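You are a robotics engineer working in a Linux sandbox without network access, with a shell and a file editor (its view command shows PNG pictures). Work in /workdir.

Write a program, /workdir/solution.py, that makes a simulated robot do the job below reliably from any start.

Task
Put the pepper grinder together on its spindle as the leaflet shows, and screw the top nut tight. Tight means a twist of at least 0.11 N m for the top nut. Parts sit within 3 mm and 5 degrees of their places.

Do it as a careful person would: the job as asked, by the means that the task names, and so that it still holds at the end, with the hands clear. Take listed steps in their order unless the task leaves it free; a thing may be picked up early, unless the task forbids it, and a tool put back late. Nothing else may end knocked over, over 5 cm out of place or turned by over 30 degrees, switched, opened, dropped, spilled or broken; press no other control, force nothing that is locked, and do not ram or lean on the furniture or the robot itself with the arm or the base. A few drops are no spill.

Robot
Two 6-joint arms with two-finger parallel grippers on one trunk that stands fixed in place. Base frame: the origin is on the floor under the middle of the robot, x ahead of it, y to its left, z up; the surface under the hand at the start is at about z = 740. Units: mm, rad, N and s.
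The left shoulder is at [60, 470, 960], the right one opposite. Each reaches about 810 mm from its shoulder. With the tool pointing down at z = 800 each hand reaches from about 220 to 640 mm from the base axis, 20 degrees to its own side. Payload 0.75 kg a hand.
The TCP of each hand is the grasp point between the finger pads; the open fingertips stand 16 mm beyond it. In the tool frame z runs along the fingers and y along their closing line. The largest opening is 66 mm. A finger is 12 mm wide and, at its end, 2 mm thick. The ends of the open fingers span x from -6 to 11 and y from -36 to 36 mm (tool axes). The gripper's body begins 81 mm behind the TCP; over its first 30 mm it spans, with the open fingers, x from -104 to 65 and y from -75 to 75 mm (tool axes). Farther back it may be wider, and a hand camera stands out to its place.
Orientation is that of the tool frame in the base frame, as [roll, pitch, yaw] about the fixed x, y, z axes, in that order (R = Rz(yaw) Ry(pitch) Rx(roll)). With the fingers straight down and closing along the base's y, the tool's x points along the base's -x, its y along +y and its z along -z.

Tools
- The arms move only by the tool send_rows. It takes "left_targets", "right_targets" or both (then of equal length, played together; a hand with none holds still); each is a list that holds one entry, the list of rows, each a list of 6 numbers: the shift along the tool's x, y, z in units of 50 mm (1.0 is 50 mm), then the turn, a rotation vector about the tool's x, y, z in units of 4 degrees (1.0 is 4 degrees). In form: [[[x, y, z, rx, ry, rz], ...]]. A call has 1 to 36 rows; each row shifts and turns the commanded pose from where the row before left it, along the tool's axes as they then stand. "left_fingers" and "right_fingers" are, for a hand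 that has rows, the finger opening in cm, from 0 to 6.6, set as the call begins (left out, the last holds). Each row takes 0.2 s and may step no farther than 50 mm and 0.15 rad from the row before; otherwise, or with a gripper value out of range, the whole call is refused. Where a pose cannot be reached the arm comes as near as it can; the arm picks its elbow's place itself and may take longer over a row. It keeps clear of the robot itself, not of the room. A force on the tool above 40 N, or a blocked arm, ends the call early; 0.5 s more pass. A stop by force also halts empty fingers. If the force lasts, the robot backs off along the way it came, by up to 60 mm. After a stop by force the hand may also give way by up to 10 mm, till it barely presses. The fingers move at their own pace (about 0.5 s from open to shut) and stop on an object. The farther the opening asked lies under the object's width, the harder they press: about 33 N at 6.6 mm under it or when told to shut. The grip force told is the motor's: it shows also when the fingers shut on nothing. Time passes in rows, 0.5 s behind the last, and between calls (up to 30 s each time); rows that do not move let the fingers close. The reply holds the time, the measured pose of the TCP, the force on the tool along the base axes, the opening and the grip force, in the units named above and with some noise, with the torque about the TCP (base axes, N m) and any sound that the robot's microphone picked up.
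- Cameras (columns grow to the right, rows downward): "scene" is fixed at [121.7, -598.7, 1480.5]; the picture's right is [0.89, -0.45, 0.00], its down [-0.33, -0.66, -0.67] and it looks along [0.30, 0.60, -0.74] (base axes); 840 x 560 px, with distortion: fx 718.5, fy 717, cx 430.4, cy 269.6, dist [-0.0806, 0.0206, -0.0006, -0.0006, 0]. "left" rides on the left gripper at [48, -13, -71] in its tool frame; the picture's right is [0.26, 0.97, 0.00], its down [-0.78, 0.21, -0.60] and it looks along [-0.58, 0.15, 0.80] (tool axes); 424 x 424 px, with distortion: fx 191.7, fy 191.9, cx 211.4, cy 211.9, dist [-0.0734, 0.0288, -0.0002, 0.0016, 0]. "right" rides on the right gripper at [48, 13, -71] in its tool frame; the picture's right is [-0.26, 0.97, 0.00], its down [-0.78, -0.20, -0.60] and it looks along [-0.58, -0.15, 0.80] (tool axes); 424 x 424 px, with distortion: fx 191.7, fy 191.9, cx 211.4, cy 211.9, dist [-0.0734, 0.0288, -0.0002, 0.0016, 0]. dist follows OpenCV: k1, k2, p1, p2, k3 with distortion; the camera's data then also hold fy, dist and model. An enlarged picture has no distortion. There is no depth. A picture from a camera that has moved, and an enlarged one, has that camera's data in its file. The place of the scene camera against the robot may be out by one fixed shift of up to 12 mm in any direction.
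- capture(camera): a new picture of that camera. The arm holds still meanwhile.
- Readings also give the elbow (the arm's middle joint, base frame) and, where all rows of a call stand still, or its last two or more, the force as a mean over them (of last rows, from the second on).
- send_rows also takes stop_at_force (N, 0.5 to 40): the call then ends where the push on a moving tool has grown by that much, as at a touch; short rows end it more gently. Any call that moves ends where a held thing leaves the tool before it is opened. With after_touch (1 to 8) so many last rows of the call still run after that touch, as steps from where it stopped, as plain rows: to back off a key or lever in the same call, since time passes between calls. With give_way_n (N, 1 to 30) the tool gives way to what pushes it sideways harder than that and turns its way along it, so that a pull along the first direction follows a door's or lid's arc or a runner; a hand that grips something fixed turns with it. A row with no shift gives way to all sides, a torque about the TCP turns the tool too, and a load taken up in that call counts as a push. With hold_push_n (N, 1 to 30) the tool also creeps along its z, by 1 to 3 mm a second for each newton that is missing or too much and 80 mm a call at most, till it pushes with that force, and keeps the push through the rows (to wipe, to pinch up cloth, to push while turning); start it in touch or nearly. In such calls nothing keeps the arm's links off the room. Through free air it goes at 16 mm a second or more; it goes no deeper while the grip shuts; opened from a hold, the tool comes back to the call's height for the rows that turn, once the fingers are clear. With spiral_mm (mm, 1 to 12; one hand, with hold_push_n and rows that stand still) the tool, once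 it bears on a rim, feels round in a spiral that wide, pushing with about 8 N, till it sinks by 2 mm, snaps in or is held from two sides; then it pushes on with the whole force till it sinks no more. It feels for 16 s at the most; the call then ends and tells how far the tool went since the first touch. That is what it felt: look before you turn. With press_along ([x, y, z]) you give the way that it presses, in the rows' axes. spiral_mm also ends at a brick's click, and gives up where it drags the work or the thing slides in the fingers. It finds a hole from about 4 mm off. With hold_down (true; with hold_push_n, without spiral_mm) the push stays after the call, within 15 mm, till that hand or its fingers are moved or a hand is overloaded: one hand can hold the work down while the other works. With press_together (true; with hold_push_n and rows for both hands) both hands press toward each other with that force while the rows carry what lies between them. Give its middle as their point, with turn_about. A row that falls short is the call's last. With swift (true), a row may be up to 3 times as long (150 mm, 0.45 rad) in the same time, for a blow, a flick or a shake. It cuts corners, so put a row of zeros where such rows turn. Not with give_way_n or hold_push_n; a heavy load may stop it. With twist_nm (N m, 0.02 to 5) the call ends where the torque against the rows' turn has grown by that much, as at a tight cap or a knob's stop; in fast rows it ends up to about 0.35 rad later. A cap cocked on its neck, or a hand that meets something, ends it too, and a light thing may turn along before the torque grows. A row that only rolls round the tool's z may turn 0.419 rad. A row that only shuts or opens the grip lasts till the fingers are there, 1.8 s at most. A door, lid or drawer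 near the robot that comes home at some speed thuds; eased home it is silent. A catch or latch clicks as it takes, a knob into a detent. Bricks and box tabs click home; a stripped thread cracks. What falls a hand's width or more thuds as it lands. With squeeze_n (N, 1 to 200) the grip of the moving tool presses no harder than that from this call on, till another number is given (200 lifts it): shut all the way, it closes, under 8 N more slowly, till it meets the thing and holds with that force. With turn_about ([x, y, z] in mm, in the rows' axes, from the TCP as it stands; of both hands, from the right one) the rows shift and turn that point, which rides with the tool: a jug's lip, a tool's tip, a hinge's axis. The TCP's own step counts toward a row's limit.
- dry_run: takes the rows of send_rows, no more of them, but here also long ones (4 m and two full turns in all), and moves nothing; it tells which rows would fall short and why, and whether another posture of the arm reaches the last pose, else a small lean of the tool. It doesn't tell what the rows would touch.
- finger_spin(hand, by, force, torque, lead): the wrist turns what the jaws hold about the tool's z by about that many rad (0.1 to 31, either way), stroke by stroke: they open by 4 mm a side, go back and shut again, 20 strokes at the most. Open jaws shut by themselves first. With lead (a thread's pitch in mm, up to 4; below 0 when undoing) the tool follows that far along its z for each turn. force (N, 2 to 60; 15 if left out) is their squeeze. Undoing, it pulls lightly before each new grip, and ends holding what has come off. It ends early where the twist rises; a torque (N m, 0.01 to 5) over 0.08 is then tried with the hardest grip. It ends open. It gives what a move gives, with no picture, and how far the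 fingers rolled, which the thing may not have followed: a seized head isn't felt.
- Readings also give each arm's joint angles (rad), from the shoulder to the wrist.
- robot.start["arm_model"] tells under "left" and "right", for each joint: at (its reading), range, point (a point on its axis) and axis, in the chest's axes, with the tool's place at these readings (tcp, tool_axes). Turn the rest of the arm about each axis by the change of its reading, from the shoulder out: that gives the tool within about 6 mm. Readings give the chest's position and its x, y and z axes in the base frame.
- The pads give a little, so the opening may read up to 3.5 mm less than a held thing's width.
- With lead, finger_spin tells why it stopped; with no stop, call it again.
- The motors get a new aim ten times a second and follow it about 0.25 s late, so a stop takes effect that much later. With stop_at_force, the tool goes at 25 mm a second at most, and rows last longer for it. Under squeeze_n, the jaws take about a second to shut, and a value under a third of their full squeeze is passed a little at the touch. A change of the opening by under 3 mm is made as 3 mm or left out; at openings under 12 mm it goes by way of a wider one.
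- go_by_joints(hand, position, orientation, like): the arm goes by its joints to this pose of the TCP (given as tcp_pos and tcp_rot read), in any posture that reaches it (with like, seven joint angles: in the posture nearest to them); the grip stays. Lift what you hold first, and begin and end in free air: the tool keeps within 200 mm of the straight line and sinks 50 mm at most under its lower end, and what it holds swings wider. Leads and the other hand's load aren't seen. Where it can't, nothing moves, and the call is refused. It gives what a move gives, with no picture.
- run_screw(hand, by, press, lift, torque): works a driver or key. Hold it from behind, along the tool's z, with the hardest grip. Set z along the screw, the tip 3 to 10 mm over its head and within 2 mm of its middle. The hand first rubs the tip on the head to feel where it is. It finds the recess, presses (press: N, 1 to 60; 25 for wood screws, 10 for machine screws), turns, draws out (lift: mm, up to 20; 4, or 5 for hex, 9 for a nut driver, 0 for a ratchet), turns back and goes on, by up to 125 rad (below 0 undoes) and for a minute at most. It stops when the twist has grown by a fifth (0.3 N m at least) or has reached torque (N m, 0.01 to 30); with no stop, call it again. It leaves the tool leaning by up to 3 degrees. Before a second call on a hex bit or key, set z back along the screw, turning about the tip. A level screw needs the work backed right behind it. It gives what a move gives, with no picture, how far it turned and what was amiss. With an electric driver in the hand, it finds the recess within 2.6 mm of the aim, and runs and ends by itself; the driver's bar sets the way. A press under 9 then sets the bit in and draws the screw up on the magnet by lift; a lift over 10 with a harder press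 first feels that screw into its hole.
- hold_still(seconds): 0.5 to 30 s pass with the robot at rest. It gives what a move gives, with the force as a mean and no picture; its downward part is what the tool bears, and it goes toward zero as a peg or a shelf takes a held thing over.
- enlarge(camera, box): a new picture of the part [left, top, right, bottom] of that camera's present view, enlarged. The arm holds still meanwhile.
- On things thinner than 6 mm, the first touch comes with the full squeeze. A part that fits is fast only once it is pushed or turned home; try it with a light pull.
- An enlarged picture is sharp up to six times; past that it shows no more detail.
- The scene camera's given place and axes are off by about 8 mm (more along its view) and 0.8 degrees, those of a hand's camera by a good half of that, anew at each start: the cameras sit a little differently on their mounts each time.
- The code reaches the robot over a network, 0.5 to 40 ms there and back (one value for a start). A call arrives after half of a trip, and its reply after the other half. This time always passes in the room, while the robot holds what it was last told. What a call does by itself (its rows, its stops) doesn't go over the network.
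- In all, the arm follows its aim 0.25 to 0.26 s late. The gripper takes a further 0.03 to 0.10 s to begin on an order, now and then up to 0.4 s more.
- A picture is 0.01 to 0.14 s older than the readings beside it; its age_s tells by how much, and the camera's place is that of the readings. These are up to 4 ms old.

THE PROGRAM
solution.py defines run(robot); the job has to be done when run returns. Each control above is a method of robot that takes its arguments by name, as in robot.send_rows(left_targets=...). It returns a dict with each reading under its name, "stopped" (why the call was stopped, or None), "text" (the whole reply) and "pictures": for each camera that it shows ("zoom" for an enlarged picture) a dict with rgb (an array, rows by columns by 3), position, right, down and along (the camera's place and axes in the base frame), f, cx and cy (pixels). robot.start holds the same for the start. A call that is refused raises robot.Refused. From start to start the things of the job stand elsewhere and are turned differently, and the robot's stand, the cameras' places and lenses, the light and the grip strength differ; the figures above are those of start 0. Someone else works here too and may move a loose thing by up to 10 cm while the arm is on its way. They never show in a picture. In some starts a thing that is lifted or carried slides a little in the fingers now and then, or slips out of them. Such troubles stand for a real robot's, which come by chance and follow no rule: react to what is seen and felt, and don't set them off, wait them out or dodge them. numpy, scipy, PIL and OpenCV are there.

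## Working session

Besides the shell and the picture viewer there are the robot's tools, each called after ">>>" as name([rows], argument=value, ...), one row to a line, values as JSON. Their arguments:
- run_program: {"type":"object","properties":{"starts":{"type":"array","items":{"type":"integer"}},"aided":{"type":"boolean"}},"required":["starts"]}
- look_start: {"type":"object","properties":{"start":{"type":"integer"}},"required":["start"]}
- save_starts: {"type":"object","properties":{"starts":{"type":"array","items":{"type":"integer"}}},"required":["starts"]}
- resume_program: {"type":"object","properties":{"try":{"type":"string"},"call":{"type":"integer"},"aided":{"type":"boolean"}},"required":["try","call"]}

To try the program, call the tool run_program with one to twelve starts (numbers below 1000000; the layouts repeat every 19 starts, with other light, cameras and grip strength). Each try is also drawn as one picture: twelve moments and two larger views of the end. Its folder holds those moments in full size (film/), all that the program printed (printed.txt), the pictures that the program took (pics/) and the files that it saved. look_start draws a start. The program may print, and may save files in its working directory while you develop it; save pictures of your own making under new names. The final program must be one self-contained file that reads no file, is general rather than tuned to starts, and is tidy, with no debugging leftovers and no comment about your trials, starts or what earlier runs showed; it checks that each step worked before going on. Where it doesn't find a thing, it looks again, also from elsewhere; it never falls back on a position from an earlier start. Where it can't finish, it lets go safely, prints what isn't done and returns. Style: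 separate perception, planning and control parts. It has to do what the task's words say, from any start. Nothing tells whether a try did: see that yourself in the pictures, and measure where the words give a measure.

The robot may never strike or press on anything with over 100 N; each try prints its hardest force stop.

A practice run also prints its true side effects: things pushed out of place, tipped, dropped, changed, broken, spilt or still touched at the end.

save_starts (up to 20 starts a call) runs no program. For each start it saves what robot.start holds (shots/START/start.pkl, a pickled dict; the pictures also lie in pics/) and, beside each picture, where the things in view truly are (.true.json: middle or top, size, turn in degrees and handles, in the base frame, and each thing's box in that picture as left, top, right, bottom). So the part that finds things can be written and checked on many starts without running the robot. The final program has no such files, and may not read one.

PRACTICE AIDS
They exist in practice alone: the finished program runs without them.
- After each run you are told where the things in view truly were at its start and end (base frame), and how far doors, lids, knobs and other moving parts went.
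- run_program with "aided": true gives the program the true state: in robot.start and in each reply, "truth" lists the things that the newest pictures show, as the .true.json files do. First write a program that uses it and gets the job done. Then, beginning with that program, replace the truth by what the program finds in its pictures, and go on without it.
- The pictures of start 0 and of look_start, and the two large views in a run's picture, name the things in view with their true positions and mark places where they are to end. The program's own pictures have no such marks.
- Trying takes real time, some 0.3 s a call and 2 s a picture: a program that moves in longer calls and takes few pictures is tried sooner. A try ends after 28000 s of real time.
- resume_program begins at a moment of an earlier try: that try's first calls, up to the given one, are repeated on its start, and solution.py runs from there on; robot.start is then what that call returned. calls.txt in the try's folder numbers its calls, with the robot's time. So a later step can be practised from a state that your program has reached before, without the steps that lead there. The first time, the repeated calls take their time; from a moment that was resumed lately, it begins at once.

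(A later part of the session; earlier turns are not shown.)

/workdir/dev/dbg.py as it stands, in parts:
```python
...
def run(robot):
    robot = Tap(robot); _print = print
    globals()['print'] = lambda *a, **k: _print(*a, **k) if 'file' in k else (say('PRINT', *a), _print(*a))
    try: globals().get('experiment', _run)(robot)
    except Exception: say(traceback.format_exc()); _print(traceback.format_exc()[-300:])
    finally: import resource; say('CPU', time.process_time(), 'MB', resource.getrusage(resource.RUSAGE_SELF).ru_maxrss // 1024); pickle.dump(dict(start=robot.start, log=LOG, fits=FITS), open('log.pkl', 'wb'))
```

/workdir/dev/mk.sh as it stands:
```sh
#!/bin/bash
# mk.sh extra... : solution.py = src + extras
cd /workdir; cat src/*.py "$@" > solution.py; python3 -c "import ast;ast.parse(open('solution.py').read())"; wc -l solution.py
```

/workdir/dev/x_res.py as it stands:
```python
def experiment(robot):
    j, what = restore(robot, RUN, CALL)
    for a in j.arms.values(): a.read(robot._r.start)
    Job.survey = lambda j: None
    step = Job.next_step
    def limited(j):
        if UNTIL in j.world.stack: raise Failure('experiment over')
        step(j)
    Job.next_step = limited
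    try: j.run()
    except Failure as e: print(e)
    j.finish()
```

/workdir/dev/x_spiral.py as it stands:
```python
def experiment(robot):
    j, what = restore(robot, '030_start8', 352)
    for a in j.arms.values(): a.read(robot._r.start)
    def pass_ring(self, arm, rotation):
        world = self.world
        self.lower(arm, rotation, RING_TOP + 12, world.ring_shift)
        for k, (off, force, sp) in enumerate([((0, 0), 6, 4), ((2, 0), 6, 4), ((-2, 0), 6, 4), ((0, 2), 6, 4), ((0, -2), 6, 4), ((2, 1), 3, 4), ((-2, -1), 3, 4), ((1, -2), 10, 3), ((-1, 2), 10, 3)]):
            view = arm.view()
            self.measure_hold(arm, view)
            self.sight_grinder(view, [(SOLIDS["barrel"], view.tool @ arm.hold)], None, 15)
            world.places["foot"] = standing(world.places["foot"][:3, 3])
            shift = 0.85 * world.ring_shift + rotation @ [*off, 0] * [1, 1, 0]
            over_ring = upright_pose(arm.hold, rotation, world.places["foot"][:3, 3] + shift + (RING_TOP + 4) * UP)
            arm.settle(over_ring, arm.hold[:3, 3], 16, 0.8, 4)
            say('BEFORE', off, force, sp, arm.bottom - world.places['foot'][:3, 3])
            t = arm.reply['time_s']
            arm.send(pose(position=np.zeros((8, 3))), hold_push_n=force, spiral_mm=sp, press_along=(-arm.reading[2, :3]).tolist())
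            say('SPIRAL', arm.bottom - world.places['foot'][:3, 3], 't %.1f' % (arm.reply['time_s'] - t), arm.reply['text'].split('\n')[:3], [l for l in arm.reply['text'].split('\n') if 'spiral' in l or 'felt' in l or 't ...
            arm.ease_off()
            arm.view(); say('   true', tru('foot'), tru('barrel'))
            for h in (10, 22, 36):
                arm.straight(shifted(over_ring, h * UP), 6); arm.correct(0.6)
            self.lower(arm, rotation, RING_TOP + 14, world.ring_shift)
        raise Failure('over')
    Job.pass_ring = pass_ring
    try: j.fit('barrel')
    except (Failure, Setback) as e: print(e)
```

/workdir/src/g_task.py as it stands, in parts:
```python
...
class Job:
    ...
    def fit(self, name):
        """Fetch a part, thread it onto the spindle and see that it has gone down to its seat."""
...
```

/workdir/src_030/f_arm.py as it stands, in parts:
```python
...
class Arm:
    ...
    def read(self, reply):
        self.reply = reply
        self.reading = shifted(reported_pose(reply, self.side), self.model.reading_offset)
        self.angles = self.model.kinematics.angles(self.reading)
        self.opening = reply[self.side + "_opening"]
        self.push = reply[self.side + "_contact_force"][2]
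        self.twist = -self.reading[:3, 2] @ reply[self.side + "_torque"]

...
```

```bash
cd /workdir; cat src/c_see.py; cat dev/dbg.py
```

```text
# ======================================================================================
# Perception: pictures, and shapes fitted to their edges
# ======================================================================================

class Picture:
    """One picture of a hand's camera. Points are given in the camera's frame."""

    def __init__(self, data):
        self.rgb = np.asarray(data["rgb"], np.float32)
        self.size = np.array(self.rgb.shape[1::-1])
        self.focal = np.array([data["f"], data.get("fy", data["f"])])
        self.centre = np.array([data["cx"], data["cy"]])
        self.dist = np.array(data.get("dist", np.zeros(5)), float)
        axes = np.transpose([data["right"], data["down"], data["along"]])
        self.reported = pose(Rotation.from_matrix(axes).as_matrix(), data["position"])
        self.fields = {}

    def project(self, points):
        x, y = np.moveaxis(points[..., :2] / np.maximum(points[..., 2:], 1e-3), -1, 0)
        k1, k2, p1, p2 = self.dist[:4]
        square = np.minimum(x * x + y * y, 4.0)
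        gain = 1 + k1 * square + k2 * square ** 2 + 2 * (p1 * y + p2 * x)
        return np.stack([x * gain + p2 * square, y * gain + p1 * square], -1) * self.focal + self.centre

    def rays(self, pixels):
        flat = np.asarray((pixels - self.centre) / self.focal, float).reshape(-1, 1, 2)
        flat = cv2.undistortPoints(flat, np.eye(3), self.dist).reshape(np.shape(pixels))
        return unit(np.concatenate([flat, np.ones(flat.shape[:-1] + (1,))], -1))

    def follow(self, points, tangents):
        """For points on edges: their pixels, the edges' normals, and how far each mm moves them along these."""
        pixels = self.project(points)
        normals = unit(self.project(points + 0.05 * tangents) - pixels)[:, ::-1] * [1, -1]
        slopes = (self.project(points[:, None] + 0.01 * np.eye(3)) - pixels[:, None]) @ normals[..., None] / 0.01
        return pixels, normals, slopes[..., 0]

    def shows(self, pixels, border=2):
        return ((pixels >= border) & (pixels <= self.size - 1 - border)).all(-1)

    def at(self, image, pixels):
        column, row = np.moveaxis(np.clip(np.round(pixels), 0, self.size - 1).astype(int), -1, 0)
        return image[row, column]

    def sharpened(self, blur):
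        """The picture without its shading, and with what is left of its contrast made stronger."""
        picture = copy.copy(self)
        detail = (self.rgb + 25) / (cv2.GaussianBlur(self.rgb, (0, 0), max(blur, 2.0)) + 25)
        picture.rgb, picture.fields = 150 * np.clip(detail, 0.5, 2) ** 2.5 - 25, {}
        return picture

    def edge_field(self, blur):
        """Strength (0 to 1) and doubled angle of the colour gradient, as complex numbers."""
        if blur not in self.fields:
            smooth = np.log(cv2.GaussianBlur(self.rgb, (0, 0), blur) + 25)
            slope = (np.gradient(smooth, axis=1) + 1j * np.gradient(smooth, axis=0)) * float(np.hypot(blur, 1))
            self.fields[blur] = (slope ** 2).sum(-1) / ((np.abs(slope) ** 2).sum(-1) + EDGE_FLOOR ** 2)
        return self.fields[blur]

    def edges_across(self, pixels, normals, reach, blur):
        """Offsets and strengths (0 to 1) of the clearest edges along each normal."""
        smooth, step = cv2.GaussianBlur(self.rgb, (0, 0), blur), max(0.5, blur / 2)
        offsets = np.arange(-np.ceil(reach / step) - 2, np.ceil(reach / step) + 3) * step
        line = pixels[:, None] + offsets[:, None] * normals[:, None]
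        aside = normals[:, None, ::-1] * [2 * blur, -2 * blur]
        colour = np.mean([cv2.remap(smooth, np.float32(line + k * aside), None, cv2.INTER_CUBIC,
                                    borderMode=cv2.BORDER_REPLICATE) for k in (-1, 0, 1)], 0)
        slope = np.linalg.norm(colour[:, 2:] - colour[:, :-2], axis=2) / (2 * step) * np.hypot(blur, 1)
        before, here, after = slope[:, :-2], slope[:, 1:-1], slope[:, 2:]
        found = offsets[2:-2] + step * np.clip((before - after) / np.minimum(2 * (before - 2 * here + after), -1e-9), -0.5, 0.5)
        contrast = (here / (colour[:, 2:-2].mean(2) + 25)) ** 2
        strength = np.where((here > before) & (here >= after), contrast / (contrast + EDGE_FLOOR ** 2), 0)
        best = np.argsort(-strength, axis=1)[:, :5]
        return np.take_along_axis(found, best, 1), np.take_along_axis(strength, best, 1)


EDGE_FLOOR = 0.04
Outline = namedtuple("Outline", "points pixels normals slopes weights share")
Fit = namedtuple("Fit", "place score")
Patch = namedtuple("Patch", "middle score")


def outline(picture, solid, place, hidden):
    """The edges that the picture would show of the solid at this place, and their share of all."""
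    scale = np.linalg.norm(place[:3, 3] + place[:3, 2] * solid.height / 2) / picture.focal[0]
    points, tangents, weights = solid.edges(inverse(place)[:3, 3], max(2 * scale, solid.radius / 12))
    points = transform(place, points)
    pixels, normals, slopes = picture.follow(points, tangents @ place[:3, :3].T)
    keep = picture.shows(pixels) & (points[:, 2] > 10) & ~hidden(points)
    return Outline(*(column[keep] for column in (points, pixels, normals, slopes, weights)), np.average(keep, weights=weights))


def slide(picture, solid, place, hidden, reach, scales=(1.0,)):
    """Move the place across the view by up to reach, and along it by the scales, to where its edges fit best."""
    seen = outline(picture, solid, place, hidden)
    if len(seen.points) < 8:
        return Fit(place, 0.0)
    middle = seen.points.mean(0)
    pixel = picture.project(middle)
    span = reach * picture.focal[0] / np.linalg.norm(middle)
    step = max(1, int(span / 14))
    steps = np.arange(-np.ceil(span / step), np.ceil(span / step) + 1) * step
    shifts = np.stack(np.meshgrid(steps, steps), -1).reshape(-1, 2)
    wanted = seen.weights * (seen.normals @ [1, -1j]) ** 2 / seen.weights.sum()
    field = picture.edge_field(0.7 * step)
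    scores = np.array([(picture.at(field, pixel + (seen.pixels - pixel) / scale + shifts[:, None]) @ wanted).real
                       for scale in scales]) - 0.05 * (shifts ** 2).sum(1) / span ** 2
    scale, shift = np.unravel_index(scores.argmax(), scores.shape)
    moved = picture.rays(pixel + shifts[shift]) * np.linalg.norm(middle) * scales[scale]
    return Fit(shifted(place, moved - middle), scores.max())


def refine(picture, solid, place, hidden, depth, tilt):
    """Settle the solid on the edges. depth and tilt (a number, or a matrix by axes) tell how far these may be out."""
    pivot = solid.middle
    sight = unit(transform(place, pivot))
    along = np.outer(sight, sight)
    prior = np.zeros((6, 6))
    prior[:3, :3] = along / depth ** 2 + (np.eye(3) - along) / 20 ** 2
    prior[3:, 3:] = np.linalg.matrix_power(np.dot(tilt, np.eye(3)), -2)
    moved, score = np.zeros(6), 0.0
    for widths in ((2.0, 1.4, 1.0), (1.0, 0.7, 0.5)):
        middle, seen = transform(place, pivot), outline(picture, solid, place, hidden)
        if len(seen.points) < 8:
            return Fit(place, 0.0)
        coarse = max(1.0, 0.25 * picture.focal[0] / np.linalg.norm(middle) * widths[0] / 2)
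        offsets, strengths = picture.edges_across(seen.pixels, seen.normals, 3 * widths[0] * coarse, 0.6 * coarse)
        slopes = np.c_[seen.slopes, np.cross(seen.points - middle, seen.slopes)] / coarse
        offsets, weights = offsets / coarse, seen.weights
        step = np.zeros(6)
        for width in np.repeat(widths, 3):
            misses = offsets - (slopes @ step)[:, None]
            match = strengths * np.exp(-0.5 * (misses / width) ** 2)
            total = match.sum(1) + 1e-9
            pull = 0.25 * weights * total / (total + 0.25) * np.sqrt(strengths.max(1)) / width ** 2
            information = (slopes.T * pull) @ slopes + prior
            step += np.linalg.solve(information, slopes.T @ (pull * (match * misses).sum(1) / total) - prior @ (moved + step))
        score = np.average(match.max(1), weights=weights) * min(1.0, seen.share / 0.35)
        rotation = turn(step[3:]) @ place[:3, :3]
        place, moved = pose(rotation, middle + step[:3] - rotation @ pivot), moved + step
    return Fit(place, score)


def fit_closely(zoom, solid, place, hidden, depth, tilt, spread=1.5):
    """Fit a solid in an enlarged picture, starting from distances up to spread times depth off.

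    The nut mirrors the table, so that its outline is faint beside the blurred shine on its top. Sharpening
    brings the outline out, but also the grain of the wood, for which its score is marked down.
    """
    distance, mirror = np.linalg.norm(transform(place, solid.middle)), solid is SOLIDS["nut"]
    if mirror:
        zoom = zoom.sharpened(0.7 * zoom.focal[0] / distance)
    shares = np.linspace(-1, 1, 5)
    starts = [slide(zoom, solid, place, hidden, 3, [1 + share * spread * depth / distance]) for share in shares]
    fits = [refine(zoom, solid, start.place, hidden, depth, tilt) for start in starts]
    fit = fits[np.argmax([fit.score for fit in fits] - 0.03 * shares ** 2)]
    return fit._replace(score=fit.score ** 1.4) if mirror else fit


# ======================================================================================
# Perception: finding parts on the table by their colours
# ======================================================================================

def colour_classes(picture):
    """Each pixel's class, judged against the wood of the table."""
    red, green, blue = np.moveaxis(np.log(cv2.GaussianBlur(picture.rgb, (0, 0), 0.6) + 12), -1, 0)
    warm, hue, light = red - blue, red - green - 0.43 * (red - blue), (red + green + blue) / 3
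    wood = (warm > 0.25) & (warm < 0.55) & (np.abs(hue) < 0.07) & (light > 4.45)
    if wood.mean() < 0.01:
        return np.full(warm.shape, DARK)
    warm, hue, light = (feature - np.median(feature[wood]) for feature in (warm, hue, light))
    return np.select([(hue < -0.06) & (warm > 0), (hue > 0.03) & (warm > -0.25) & (light < -0.2),
                      (warm < -0.13) & (light < -0.35), warm < -0.13, light < -0.25],
                     [BRASS, BROWN, DARK, PALE, SHADE], WOOD)


def colour_matches(picture, classes, camera, solid, colours, rest, hidden, where, count):
    """The patches of its colours that best fit the solid, if it rests in the pose rest but elsewhere."""
    patch = np.isin(classes, colours)
    stride = 1 if solid.radius < 9 else 2
    pixels = np.argwhere(patch[::stride, ::stride])[:, ::-1] * stride
    if not len(pixels):
        return []
    sights = picture.rays(pixels)
    rays = sights @ camera[:3, :3].T
    axis = rest[:3, 2]
    ranges = (transform(rest, solid.middle)[2] - camera[2, 3]) / np.minimum(rays[:, 2], -1e-3)
    middles = camera[:3, 3] + rays * ranges[:, None]
    keep = (rays[:, 2] < -0.3) & where(middles) & ~hidden(sights * ranges[:, None])
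    rays, ranges, middles = rays[keep], ranges[keep], middles[keep]
    across = unit(np.cross(rays, axis + 1e-6))[:, None]
    angle = np.arange(12)[:, None] * np.pi / 6
    outward = across * np.cos(angle) + np.cross(across, rays[:, None]) * np.sin(angle)
    rise = outward @ axis
    radial = outward - rise[..., None] * axis
    heights = solid.z - solid.height / 2
    corner = (np.linalg.norm(radial, axis=-1)[..., None] * solid.r + rise[..., None] * heights).argmax(-1)
    rim = unit(radial) * solid.r[corner][..., None] + axis * heights[corner][..., None]
    margin = outward * (2.0 * ranges / picture.focal[0])[:, None, None]
    inner, outer, core = (picture.project(transform(inverse(camera), middles[:, None] + offset))
                          for offset in (0.72 * rim, 1.15 * rim + margin, 0.35 * rim))
    filled = 0.7 * picture.at(patch, inner).mean(1) + 0.3 * picture.at(patch, core).mean(1)
    around = picture.at(classes, outer)
    free = (0.5 * ~np.isin(around, np.setdiff1d(colours, SHADE)) + 0.5 * (around <= SHADE)).mean(1)
    scores = filled * free ** 2 * picture.shows(inner).all(1)
    found = []
    while len(found) < count and scores.max(initial=0) > 0.25:
        best = scores.argmax()
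        found.append(Patch(middles[best], scores[best]))
        scores[np.linalg.norm(middles - middles[best], axis=1) < 1.5 * solid.radius + 5] = 0
    return found


def within_work_area(points):
    return (points[..., 0] > 150) & (points[..., 0] < 720) & (np.abs(points[..., 1]) < 540)


# ======================================================================================
# Perception: the fingers in the picture
# ======================================================================================

FINGER_OUTLINE = np.array([(20.0, 28.3, -44.6), (7.2, 1.2, 18.8), (-3.0, 0.8, 17.7), (-29.2, 7.8, -56.4)])


def finger_corners(mount, opening):
    """The corners of both fingers' outlines in the camera's frame."""
    return np.array([transform(inverse(mount), (FINGER_OUTLINE + [0, opening / 2, 0]) * [1, side, 1]) for side in (-1, 1)])


def finger_shadow(mount, opening, margin):
    """A test for the points, in the camera's frame, that lie in line with a finger or within margin of it."""
    corners = finger_corners(mount, opening)
    normals = unit(np.cross(corners[:, :-1], corners[:, 1:]))
    normals *= np.sign(normals @ corners.mean(1)[..., None])
    return lambda points: (unit(points) @ normals.transpose(0, 2, 1) > -margin).all(-1).any(0)


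def find_tcp(pictures, mount, opening):
    """Where the fingers' outlines put the TCP in the camera's frame. The changing background averages out."""
    picture = copy.copy(pictures[0])
    picture.rgb = np.mean([each.rgb for each in pictures], 0)
    corners = finger_corners(mount, opening)
    spans = np.array([(0.5, 0.97), (0.25, 0.75), (0.03, 0.5)])
    shares = np.linspace(*spans.T, 10)[:, None, :, None]
    points = (corners[:, :-1] + shares * np.diff(corners, axis=1)).reshape(-1, 3)
    tangents = np.tile(unit(np.diff(corners, axis=1)).reshape(-1, 3), (10, 1))
    shift = np.zeros(3)
    for width in (5, 4, 3, 2, 1.5, 1, 0.7, 0.7):
        pixels, normals, slopes = picture.follow(points + shift, tangents)
        offsets, strengths = picture.edges_across(pixels, normals, 3 * width, 0.6)
        match = strengths ** 4 * np.exp(-0.5 * (offsets / width) ** 2)
        shift += np.linalg.solve((slopes.T * match.sum(1)) @ slopes + 0.1 * np.eye(3), slopes.T @ (match * offsets).sum(1))
    return inverse(mount)[:3, 3] + shift


# ---- development only
import pickle, time, sys, traceback
np.set_printoptions(precision=2, suppress=True, linewidth=220)
LOG = []; FITS = []; TAG = ['']; OUT = open('out.txt', 'w'); TRUTH = {}; NCALL = [0]; KEEP = True
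_N={'pepper grinder foot':'foot','cone burr':'cone','ring burr':'ring','spindle bush':'bush','pepper grinder barrel':'barrel','spindle guide':'guide','pepper grinder head':'head','brass collar':'collar','top nut':'nut'}
def say(*a): print(NCALL[0], *a, file=OUT, flush=True)
class Tap:
    def __init__(s, robot):
        s._r = robot; s.start = robot.start; s.Refused = robot.Refused
    def __getattr__(s, name):
        f = getattr(s._r, name)
        def call(**kw):
            r = f(**kw); NCALL[0] += 1
            TRUTH.update({_N[t['name']]: t for t in r.get('truth', []) or [] if t['name'] in _N})
            o = dict(r)
            o['pictures'] = {c: {k: (cv2.imencode('.png', v)[1] if k == 'rgb' else v) for k, v in p.items()} for c, p in r.get('pictures', {}).items()}
            LOG.append(dict(name=name, kw=kw, r=o, tag=TAG[-1]))
            for k in r:
                if 'out of reach' in k: say('   SHORT', r[k])
            if r.get('stopped'): say('   STOPPED', name, r['stopped'])
            for l in r['text'].split('\n'):
                if 'sound' in l or 'heard' in l: say('   ', l)
            return r
        return call
def tru(n):
    t = TRUTH.get(n); return t and (t['centre'], t['tilt'])
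def wrap(cls, name, after=None, tag=True):
    f = getattr(cls, name)
    def g(self, *a, **k):
        if tag: TAG.append(name)
        try: r = f(self, *a, **k)
        finally:
            if tag: TAG.pop()
        if after: after(self, r, *a, **k)
        return r
    setattr(cls, name, g)
def sname(so): return next((n for n, s in [*SOLIDS.items(), ('base', BARE_FOOT), ('tip', SPINDLE_END), ('all', GRINDER)] if s is so), '?')
def deg(a): return np.degrees(a)
def _loc(v, f, so, place, reach, others=(), **k):
    c = UP * (167 if so is SPINDLE_END else so.height / 2)
    say('    locate', TAG[-1], sname(so), '%.2f' % f.score, transform(f.place, c), 'd', transform(f.place, c) - transform(place, c), 'tilt %.1f' % deg(angle_between(f.place[:3, 2], place[:3, 2])))
    FITS.append(dict(call=len(LOG), n=NCALL[0], tag=TAG[-1], name=sname(so), score=f.score, guess=inverse(v.camera) @ place, fit=inverse(v.camera) @ f.place, camera=v.camera, mount=v.model.mount, opening=v.opening, others=[(sname(s), inverse(v.camera) @ p) for s, p in others]))
wrap(View, 'locate', _loc, False)
def _fol(a, r, tools, *x, **k):
    say('      %s %s rows %d' % (a.side[0], TAG[-1], len(tools)), a.tool[:3, 3], 'miss', a.tool[:3, 3] - tools[-1][:3, 3], deg(turn_vector(a.tool[:3, :3] @ tools[-1][:3, :3].T)).round(1), 'F', np.array(a.reply[a.side + '_contact_force']).round(), 'op', a.opening)
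wrap(Arm, 'follow', _fol, False)
wrap(Arm, 'settle')
def _rl(a, r, *x, **k):
    say('    ROLL' if len(x) > 1 else '    BEAR', x, k, 'q5 %.2f' % a.angles[5], a.tool[:3, 3], 'F', a.reply[a.side + '_contact_force'], 'T', a.reply[a.side + '_torque'], 'op', a.opening, a.reply[a.side + '_finger_force'])
wrap(Arm, 'roll_to', _rl); wrap(Arm, 'bear_down', _rl); wrap(Arm, 'ease_off')
wrap(Job, 'sight_grinder', lambda j, r, *a: say('      true', *[(n, *[int(c) for c in TRUTH[n]['centre']], int(TRUTH[n]['yaw']), TRUTH[n]['tilt']) for n in ('foot', 'nut') if n in TRUTH]), False)
def _surv(j, r):
    say('survey', {n: p[:2, 3].round() for n, p in j.world.places.items()}, 'wall', j.world.wall)
    for s, m in j.world.calibration.models.items(): say(s, deg(m.errors[:6]), m.errors[6:9])
wrap(Job, 'survey', _surv)
wrap(Job, 'pick', lambda j, r, n, g: say('PICKED', n, g.side, 'tilt %.0f yaw %.0f' % (deg(np.arccos(-g.tool[2, 2])), deg(np.arctan2(-g.tool[0, 1], g.tool[1, 1]))), 'grip at', transform(r.hold, PARTS[n].grip * UP), 'axis', r.hold[:3, 2], tru(n)))
wrap(Job, 'measure_hold', lambda j, r, a, v: say('    hold', transform(a.hold, PARTS[a.part].grip * UP), deg(np.arctan2(a.hold[:2, 2], -a.hold[2, 2]))))
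wrap(Job, 'sight_tip', lambda j, r, *a: say('  TIP', r, tru('foot')))
wrap(Job, 'enter', lambda j, r, a, *x: say('  ENTER', a.part, r))
wrap(View, 'locate_threaded', lambda v, r, n, seat, o: say('SEAT', n, '%.2f' % r.score, r.place[:3, 3] - seat[:3, 3], tru(n), tru('foot')))
wrap(Job, 'lower', lambda j, r, a, ro, h, *x: say('  LOWER', a.part, r, '%.1f' % (a.bottom[2] - TABLE_Z - h)))
for n in ('pass_ring', 'set_down', 'look_at', 'go', 'let_go', 'take', 'steady', 'withdraw'): wrap(Job, n)
wrap(Job, 'find', lambda j, r, n: say('FOUND', n, j.world.places.get(n, np.eye(4))[:3, 2:].T.ravel(), tru(n)))
def desc(t): return 'tilt %.0f yaw %.0f at %s' % (deg(np.arctan2(t[2, 0], -t[2, 2])) * -1, deg(np.arctan2(-t[0, 1], t[1, 1])), t[:3, 3].round())
wrap(World, 'candidates', lambda w, r, v, n: say('  CAND', n, *['%.2f %s lean %.0f head %.0f;' % (f.score, transform(f.place, shape(n).middle).round(), deg(np.arccos(np.clip(f.place[2, 2], -1, 1))), deg(heading_of(f.place))) for f in r], tru(n)), False)
wrap(Job, 'sight_ring', lambda j, r, *a: say('  RINGSHIFT', j.world.ring_shift), False)
wrap(Planner, 'righting', lambda p, r, n: say('RIGHTING', n, r[0].side, desc(r[0].tool), '%.1f' % r[0].cost), False)
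_sd = Job.set_down
def set_down(j, a, tool): say('SETDOWN', a.part, a.side, desc(tool), 'lean %.0f' % deg(np.arccos(np.clip((tool @ a.hold)[2, 2], -1, 1)))); return _sd(j, a, tool)
Job.set_down = set_down
wrap(Job, 'sight_nut', lambda j, r, *a: say('  GAP %.1f' % r[1], 'rel', 'nut' in TRUTH and 'foot' in TRUTH and (TRUTH['nut']['yaw'] - TRUTH['foot']['yaw']) % 360))
wrap(Job, 'stroke', lambda j, r, a, *x: say('  STROKE', x, r))
wrap(Job, 'tighten')
def snap(j, what):
    w = j.world; c = w.calibration
    pickle.dump(dict(what=what, models={s: (m.errors, m.seen_tcp) for s, m in c.models.items()}, cal=(c.marks, [tuple(x) for x in c.sightings]),
        world={k: v for k, v in vars(w).items() if k != 'calibration'},
        arms={s: {k: v for k, v in vars(a).items() if k not in ('robot', 'model', 'reply')} for s, a in j.arms.items()},
        job={k: v for k, v in vars(j).items() if k not in ('robot', 'world', 'planner', 'arms', 'working')}, working=j.working and j.working.side), open('snap_%d.pkl' % NCALL[0], 'wb'))
    say('SNAP', what[0])
def restore(robot, run, call):
    D = pickle.load(open('/workdir/runs/%s/log.pkl' % run, 'rb')); S = pickle.load(open('/workdir/runs/%s/snap_%d.pkl' % (run, call), 'rb'))
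    robot.start = D['start']; j = Job(robot); c = j.world.calibration; NCALL[0] = call
    for s, m in c.models.items(): m.errors, m.seen_tcp = S['models'][s]
    c.marks, c.sightings = S['cal'][0], [Sighting(*x) for x in S['cal'][1]]
    vars(j.world).update(S['world']); vars(j).update(S['job']); j.working = j.arms.get(S['working'])
    for s, a in j.arms.items(): vars(a).update(S['arms'][s])
    return j, S['what']
def before(name, what):
    f = getattr(Job, name)
    def g(j, *a): snap(j, what(j)); return f(j, *a)
    setattr(Job, name, g)
before('recover', lambda j: (j.world.next_part() if j.foot_placed else 'foot',))
_run = run
def run(robot):
    robot = Tap(robot); _print = print
    globals()['print'] = lambda *a, **k: _print(*a, **k) if 'file' in k else (say('PRINT', *a), _print(*a))
    try: globals().get('experiment', _run)(robot)
    except Exception: say(traceback.format_exc()); _print(traceback.format_exc()[-300:])
    finally: import resource; say('CPU', time.process_time(), 'MB', resource.getrusage(resource.RUSAGE_SELF).ru_maxrss // 1024); pickle.dump(dict(start=robot.start, log=LOG, fits=FITS), open('log.pkl', 'wb'))
```

>>> resume_program(try="030_start8", call=352, aided=true)

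```text
start 8: the program ran to its end; ended at 328 s after 14 calls; force stops 0; side effects: pm barrel is still touched; picture: runs/035_start8/film.png
truly, at the start (base frame, mm): pepper grinder foot middle [479.0, -49.0, 823.0], turned -157.0 degrees; cone burr middle [585.0, 183.0, 749.0], turned -98.0 degrees; ring burr middle [395.0, -37.0, 748.0], turned -1.0 degrees; spindle bush middle [360.0, 209.0, 752.0], turned 137.0 degrees; pepper grinder barrel middle [490.0, 92.0, 787.0], turned -8.0 degrees; spindle guide middle [581.0, 28.0, 747.0], turned -109.0 degrees; pepper grinder head middle [490.0, 226.0, 756.0], turned 40.0 degrees; brass collar middle [486.0, -237.0, 744.0], turned 26.0 degrees; top nut middle [454.0, -126.0, 750.0], turned -88.0 degrees; leaflet middle [716.0, 360.0, 873.0], turned 90.0 degrees; leaflet middle [724.0, -65.0, 873.0], turned -90.0 degrees
truly, at the end (base frame, mm): pepper grinder foot middle [379.0, -118.0, 823.0], turned -148.0 degrees; cone burr middle [379.0, -119.0, 768.0], turned -164.0 degrees; ring burr middle [378.0, -119.0, 767.0], turned 29.0 degrees; spindle bush middle [379.0, -118.0, 789.0], turned 41.0 degrees; pepper grinder barrel middle [484.0, 94.0, 797.0], turned -5.0 degrees; spindle guide middle [581.0, 28.0, 747.0], turned -109.0 degrees; pepper grinder head middle [490.0, 226.0, 756.0], turned 40.0 degrees; brass collar middle [486.0, -237.0, 744.0], turned 26.0 degrees; top nut middle [454.0, -126.0, 750.0], turned -88.0 degrees; leaflet middle [724.0, -65.0, 873.0], turned -90.0 degrees; leaflet middle [716.0, 360.0, 873.0], turned 90.0 degrees; fountain auger middle [885.0, 10.0, 829.0], turned 90.0 degrees; fountain base middle [915.0, 150.0, 791.0], turned 90.0 degrees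; fountain tower middle [890.0, -85.0, 824.0], turned 90.0 degrees
the barrel has slid down in the fingers
```

```bash
cd /workdir; python3 - <<'E'
s=open('dev/x_spiral.py').read()
s=s.replace("""    try: j.fit('barrel')
    except (Failure, Setback) as e: print(e)""","""    Job.survey = lambda j: None
    try: j.run()
    except Failure as e: print(e)""")
open('dev/x_spiral.py','w').write(s)
E
dev/mk.sh dev/dbg.py dev/x_spiral.py; cat runs/035_start8/out.txt | cut -c1-200 | tail -30
```

```text
2223 solution.py
353       l go rows 9 [488.82  95.81 877.35] miss [2.34 0.54 3.75] [ 0.1 -1.1  0. ] F [-1.  0.  2.] op 65.4
355     locate look_at barrel 0.81 [486.76  96.84 788.96] d [0.27 1.65 1.46] tilt 0.3
356       l take rows 4 [485.36  96.07 837.94] miss [-1.18 -0.76  2.88] [-0.1  0.1 -0.3] F [ 3. -1.  4.] op 65.4
357       l settle rows 5 [486.12  97.09 825.99] miss [-0.42  0.26 -1.07] [ 0.1  0.4 -0.2] F [-1. -1.  4.] op 65.4
358       l settle rows 5 [487.64  97.91 824.91] miss [ 1.11  1.09 -2.15] [0.3 0.  0.3] F [ 5. -3.  3.] op 65.4
359       l settle rows 5 [486.57  97.16 825.61] miss [ 0.04  0.33 -1.45] [-0.1  0.1  0.2] F [ 4. -2.  2.] op 65.4
360       l settle rows 5 [486.3   97.9  824.92] miss [-0.24  1.08 -2.14] [0.1 0.2 0.1] F [ 7. -4.  2.] op 65.4
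361       l settle rows 5 [485.64  97.55 827.29] miss [-0.9   0.72  0.23] [0.1 0.2 0.1] F [-1.  0.  3.] op 65.4
362       l take rows 2 [486.85  96.49 827.59] miss [ 0.32 -0.34  0.53] [-0.4 -0.2  0.2] F [ 4. -2.  3.] op 49.6
363       l pick rows 6 [481.94  99.98 847.46] miss [ -4.59   3.15 -19.61] [1.3 1.5 0.3] F [ 1. -0. -8.] op 49.3
365     locate measure_hold barrel 0.26 [480.56 101.47 811.01] d [ 0.08 -0.06  2.28] tilt 0.2
366     locate measure_hold barrel 0.77 [480.16  99.4  796.32] d [0.11 0.16 0.22] tilt 0.2
366     locate measure_hold barrel 0.48 [480.59  98.41 798.33] d [-0.01  0.38  0.6 ] tilt 0.4
366     locate measure_hold barrel 0.39 [480.82  97.68 795.8 ] d [0.12 0.03 0.25] tilt 0.2
366     hold [ 8.69 -0.22 14.05] [-33.51   0.48]
366 PRINT the barrel has slid down in the fingers
366 CPU 1.980316409 MB 191
```

>>> resume_program(try="030_start8", call=352, aided=true)

```text
start 8: the program ran to its end; ended at 632 s after 199 calls; force stops 0; side effects: pm barrel is still touched; picture: runs/036_start8/film.png
truly, at the start (base frame, mm): pepper grinder foot middle [479.0, -49.0, 823.0], turned -157.0 degrees; cone burr middle [585.0, 183.0, 749.0], turned -98.0 degrees; ring burr middle [395.0, -37.0, 748.0], turned -1.0 degrees; spindle bush middle [360.0, 209.0, 752.0], turned 137.0 degrees; pepper grinder barrel middle [490.0, 92.0, 787.0], turned -8.0 degrees; spindle guide middle [581.0, 28.0, 747.0], turned -109.0 degrees; pepper grinder head middle [490.0, 226.0, 756.0], turned 40.0 degrees; brass collar middle [486.0, -237.0, 744.0], turned 26.0 degrees; top nut middle [454.0, -126.0, 750.0], turned -88.0 degrees; leaflet middle [716.0, 360.0, 873.0], turned 90.0 degrees; leaflet middle [724.0, -65.0, 873.0], turned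 -90.0 degrees
truly, at the end (base frame, mm): pepper grinder foot middle [363.0, -143.0, 823.0], turned -170.0 degrees; cone burr middle [363.0, -144.0, 768.0], turned 167.0 degrees; ring burr middle [362.0, -145.0, 767.0], turned 4.0 degrees; spindle bush middle [363.0, -143.0, 789.0], turned 42.0 degrees; pepper grinder barrel middle [372.0, -138.0, 850.0], turned -44.0 degrees; spindle guide middle [581.0, 28.0, 747.0], turned -109.0 degrees; pepper grinder head middle [490.0, 226.0, 756.0], turned 40.0 degrees; brass collar middle [486.0, -237.0, 744.0], turned 26.0 degrees; top nut middle [454.0, -126.0, 750.0], turned -88.0 degrees; leaflet middle [724.0, -65.0, 873.0], turned -90.0 degrees
Setback: the barrel has slid down in the fingers
Setback: the left hand was stopped on its way
Setback: the barrel slipped out of the fingers
over
```

```bash
cd /workdir; grep -E "PRINT|STOPPED|SHORT|CAND|FOUND|RIGHTING|SETDOWN|RINGSHIFT|PICKED|SEAT|CPU|heard|ENTER|LOWER|STROKE|BEFORE|SPIRAL|true" runs/036_start8/out.txt | cut -c1-420
```

```text
363 PRINT Setback: the barrel has slid down in the fingers
363 SETDOWN barrel left tilt 33 yaw -10 at [455.  40. 843.] lean 0
364    STOPPED send_rows stopped in row 5 (left hand): the held thing left the tool; the commanded pose is now the measured one
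364 PRINT Setback: the left hand was stopped on its way
364 PRINT Setback: the barrel slipped out of the fingers
368   CAND barrel 0.76 [483.  88. 788.] lean 0 head -0; ([486.0, 84.0, 787.0], 0)
368 FOUND barrel [  0.    -0.     1.   483.3   88.03 740.  ] ([486.0, 84.0, 787.0], 0)
378 PICKED barrel right tilt 35 yaw 50 grip at [0.93 0.13 1.98] axis [-0.57  0.   -0.82] ([482.0, 79.0, 799.0], 2)
381       true ('foot', 379, -118, 823, -148, 0) ('nut', 454, -126, 750, -88, 0)
386       true ('foot', 379, -118, 823, -148, 0) ('nut', 454, -126, 750, -88, 0)
396   ENTER barrel True
404   LOWER barrel True -0.0
407       true ('foot', 379, -118, 823, -148, 0) ('nut', 454, -126, 750, -88, 0)
408 BEFORE (0, 0) 6 4 [ 0.18 -0.11 38.94]
409 SPIRAL [ 3.21 -0.45 13.94] t 18.8 ['time_s: 393.1', 'left_tcp_pos: [281.2, 441.5, 1050.1]', 'left_tcp_rot: [-3.082, 0.019, -3.051]'] ['the right tool went since the first touch: [0.0, -1.8, -0.2]']
413    true ([379.0, -119.0, 823.0], 0) ([380.0, -120.0, 802.0], 1)
419   LOWER barrel False 11.6
422       true ('foot', 377, -131, 823, -152, 0) ('nut', 454, -126, 750, -88, 0)
425 BEFORE (2, 0) 6 4 [-2.36  0.52 39.47]
426    STOPPED send_rows stopped in row 8 (right hand): it sank and bears again, or is held from two sides; the commanded pose is now the measured one
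426 SPIRAL [  1.34 -11.24  18.19] t 13.4 ['time_s: 422.0', 'left_tcp_pos: [281.1, 441.5, 1050.3]', 'left_tcp_rot: [-3.081, 0.021, -3.051]'] ['the right tool went since the first touch: [0.3, -12.8, -17.2]']
427    true ([374.0, -138.0, 823.0], 0) ([375.0, -141.0, 806.0], 1)
432   LOWER barrel False 14.2
435       true ('foot', 373, -138, 823, -155, 0) ('nut', 454, -126, 750, -88, 0)
439 BEFORE (-2, 0) 6 4 [ 0.99  0.44 39.72]
440    STOPPED send_rows stopped in row 8 (right hand): it sank and bears again, or is held from two sides; the commanded pose is now the measured one
440 SPIRAL [-4.08  4.73 19.63] t 7.3 ['time_s: 442.8', 'left_tcp_pos: [281.1, 441.5, 1050.4]', 'left_tcp_rot: [-3.081, 0.021, -3.051]'] ['the right tool went since the first touch: [-7.2, 3.5, -15.2]']
441    true ([366.0, -134.0, 823.0], 0) ([366.0, -133.0, 807.0], 3)
448   LOWER barrel True 0.3
453       true ('foot', 365, -136, 823, -155, 0) ('nut', 454, -126, 750, -88, 0)
456 BEFORE (0, 2) 6 4 [ 0.26  1.22 39.31]
457    STOPPED send_rows stopped in row 8 (right hand): it sank and bears again, or is held from two sides; the commanded pose is now the measured one
457 SPIRAL [ 1.07 -5.57 15.91] t 14.0 ['time_s: 471.3', 'left_tcp_pos: [281.1, 441.5, 1050.4]', 'left_tcp_rot: [-3.081, 0.021, -3.051]'] ['the right tool went since the first touch: [-1.7, -8.1, -19.2]']
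458    true ([361.0, -143.0, 823.0], 0) ([369.0, -144.0, 805.0], 9)
465   LOWER barrel True 0.9
471       true ('foot', 361, -144, 824, -155, 1) ('nut', 454, -126, 750, -88, 0)
473 BEFORE (0, -2) 6 4 [ 0.08 -1.2  38.48]
474    STOPPED send_rows stopped in row 8 (right hand): it sank and bears again, or is held from two sides; the commanded pose is now the measured one
474 SPIRAL [ 8.38  3.12 17.15] t 11.7 ['time_s: 496.0', 'left_tcp_pos: [281.1, 441.5, 1050.4]', 'left_tcp_rot: [-3.081, 0.021, -3.051]'] ['the right tool went since the first touch: [6.1, 4.5, -19.4]']
475    true ([370.0, -135.0, 824.0], 1) ([378.0, -134.0, 805.0], 11)
482   LOWER barrel True 0.2
486       true ('foot', 364, -141, 823, -165, 0) ('nut', 454, -126, 750, -88, 0)
488 BEFORE (2, 1) 3 4 [-0.73  0.99 39.57]
489 SPIRAL [ 1.94 -0.38 26.63] t 17.7 ['time_s: 526.7', 'left_tcp_pos: [281.1, 441.5, 1050.4]', 'left_tcp_rot: [-3.081, 0.021, -3.051]'] ['the right tool went since the first touch: [1.9, -1.2, -8.1]']
490    true ([364.0, -136.0, 823.0], 0) ([371.0, -137.0, 816.0], 9)
497   LOWER barrel True 1.5
502       true ('foot', 361, -141, 824, -164, 0) ('nut', 454, -126, 750, -88, 0)
506 BEFORE (-2, -1) 3 4 [ 2.57 -2.77 38.19]
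507    STOPPED send_rows stopped in row 8 (right hand): it sank and bears again, or is held from two sides; the commanded pose is now the measured one
507 SPIRAL [  2.26 -13.5   16.52] t 18.8 ['time_s: 560.8', 'left_tcp_pos: [281.1, 441.5, 1050.5]', 'left_tcp_rot: [-3.081, 0.021, -3.051]'] ['the right tool went since the first touch: [-1.8, -12.4, -18.8]']
508    true ([364.0, -147.0, 823.0], 0) ([371.0, -150.0, 807.0], 9)
514   LOWER barrel True -0.0
519       true ('foot', 364, -147, 824, -165, 0) ('nut', 454, -126, 750, -88, 0)
523 BEFORE (1, -2) 10 3 [-1.44 -3.33 39.35]
524 SPIRAL [ 1.44 -4.45 26.5 ] t 17.8 ['time_s: 593.1', 'left_tcp_pos: [281.1, 441.5, 1050.5]', 'left_tcp_rot: [-3.081, 0.021, -3.051]'] ['the right tool went since the first touch: [-1.0, -0.1, -3.1]']
528    true ([364.0, -146.0, 823.0], 0) ([371.0, -142.0, 822.0], 2)
534   LOWER barrel True 1.4
538       true ('foot', 364, -146, 823, -165, 0) ('nut', 454, -126, 750, -88, 0)
540 BEFORE (-1, 2) 10 3 [ 6.53  3.93 47.6 ]
541 SPIRAL [ 3.89  5.05 46.  ] t 16.7 ['time_s: 623.4', 'left_tcp_pos: [281.1, 441.5, 1050.5]', 'left_tcp_rot: [-3.081, 0.021, -3.051]'] ['the right tool went since the first touch: [-1.6, -0.9, -1.6]']
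544    true ([363.0, -143.0, 823.0], 0) ([375.0, -134.0, 848.0], 3)
551   LOWER barrel True -0.6
551 PRINT over
551 CPU 17.883950097 MB 192
```

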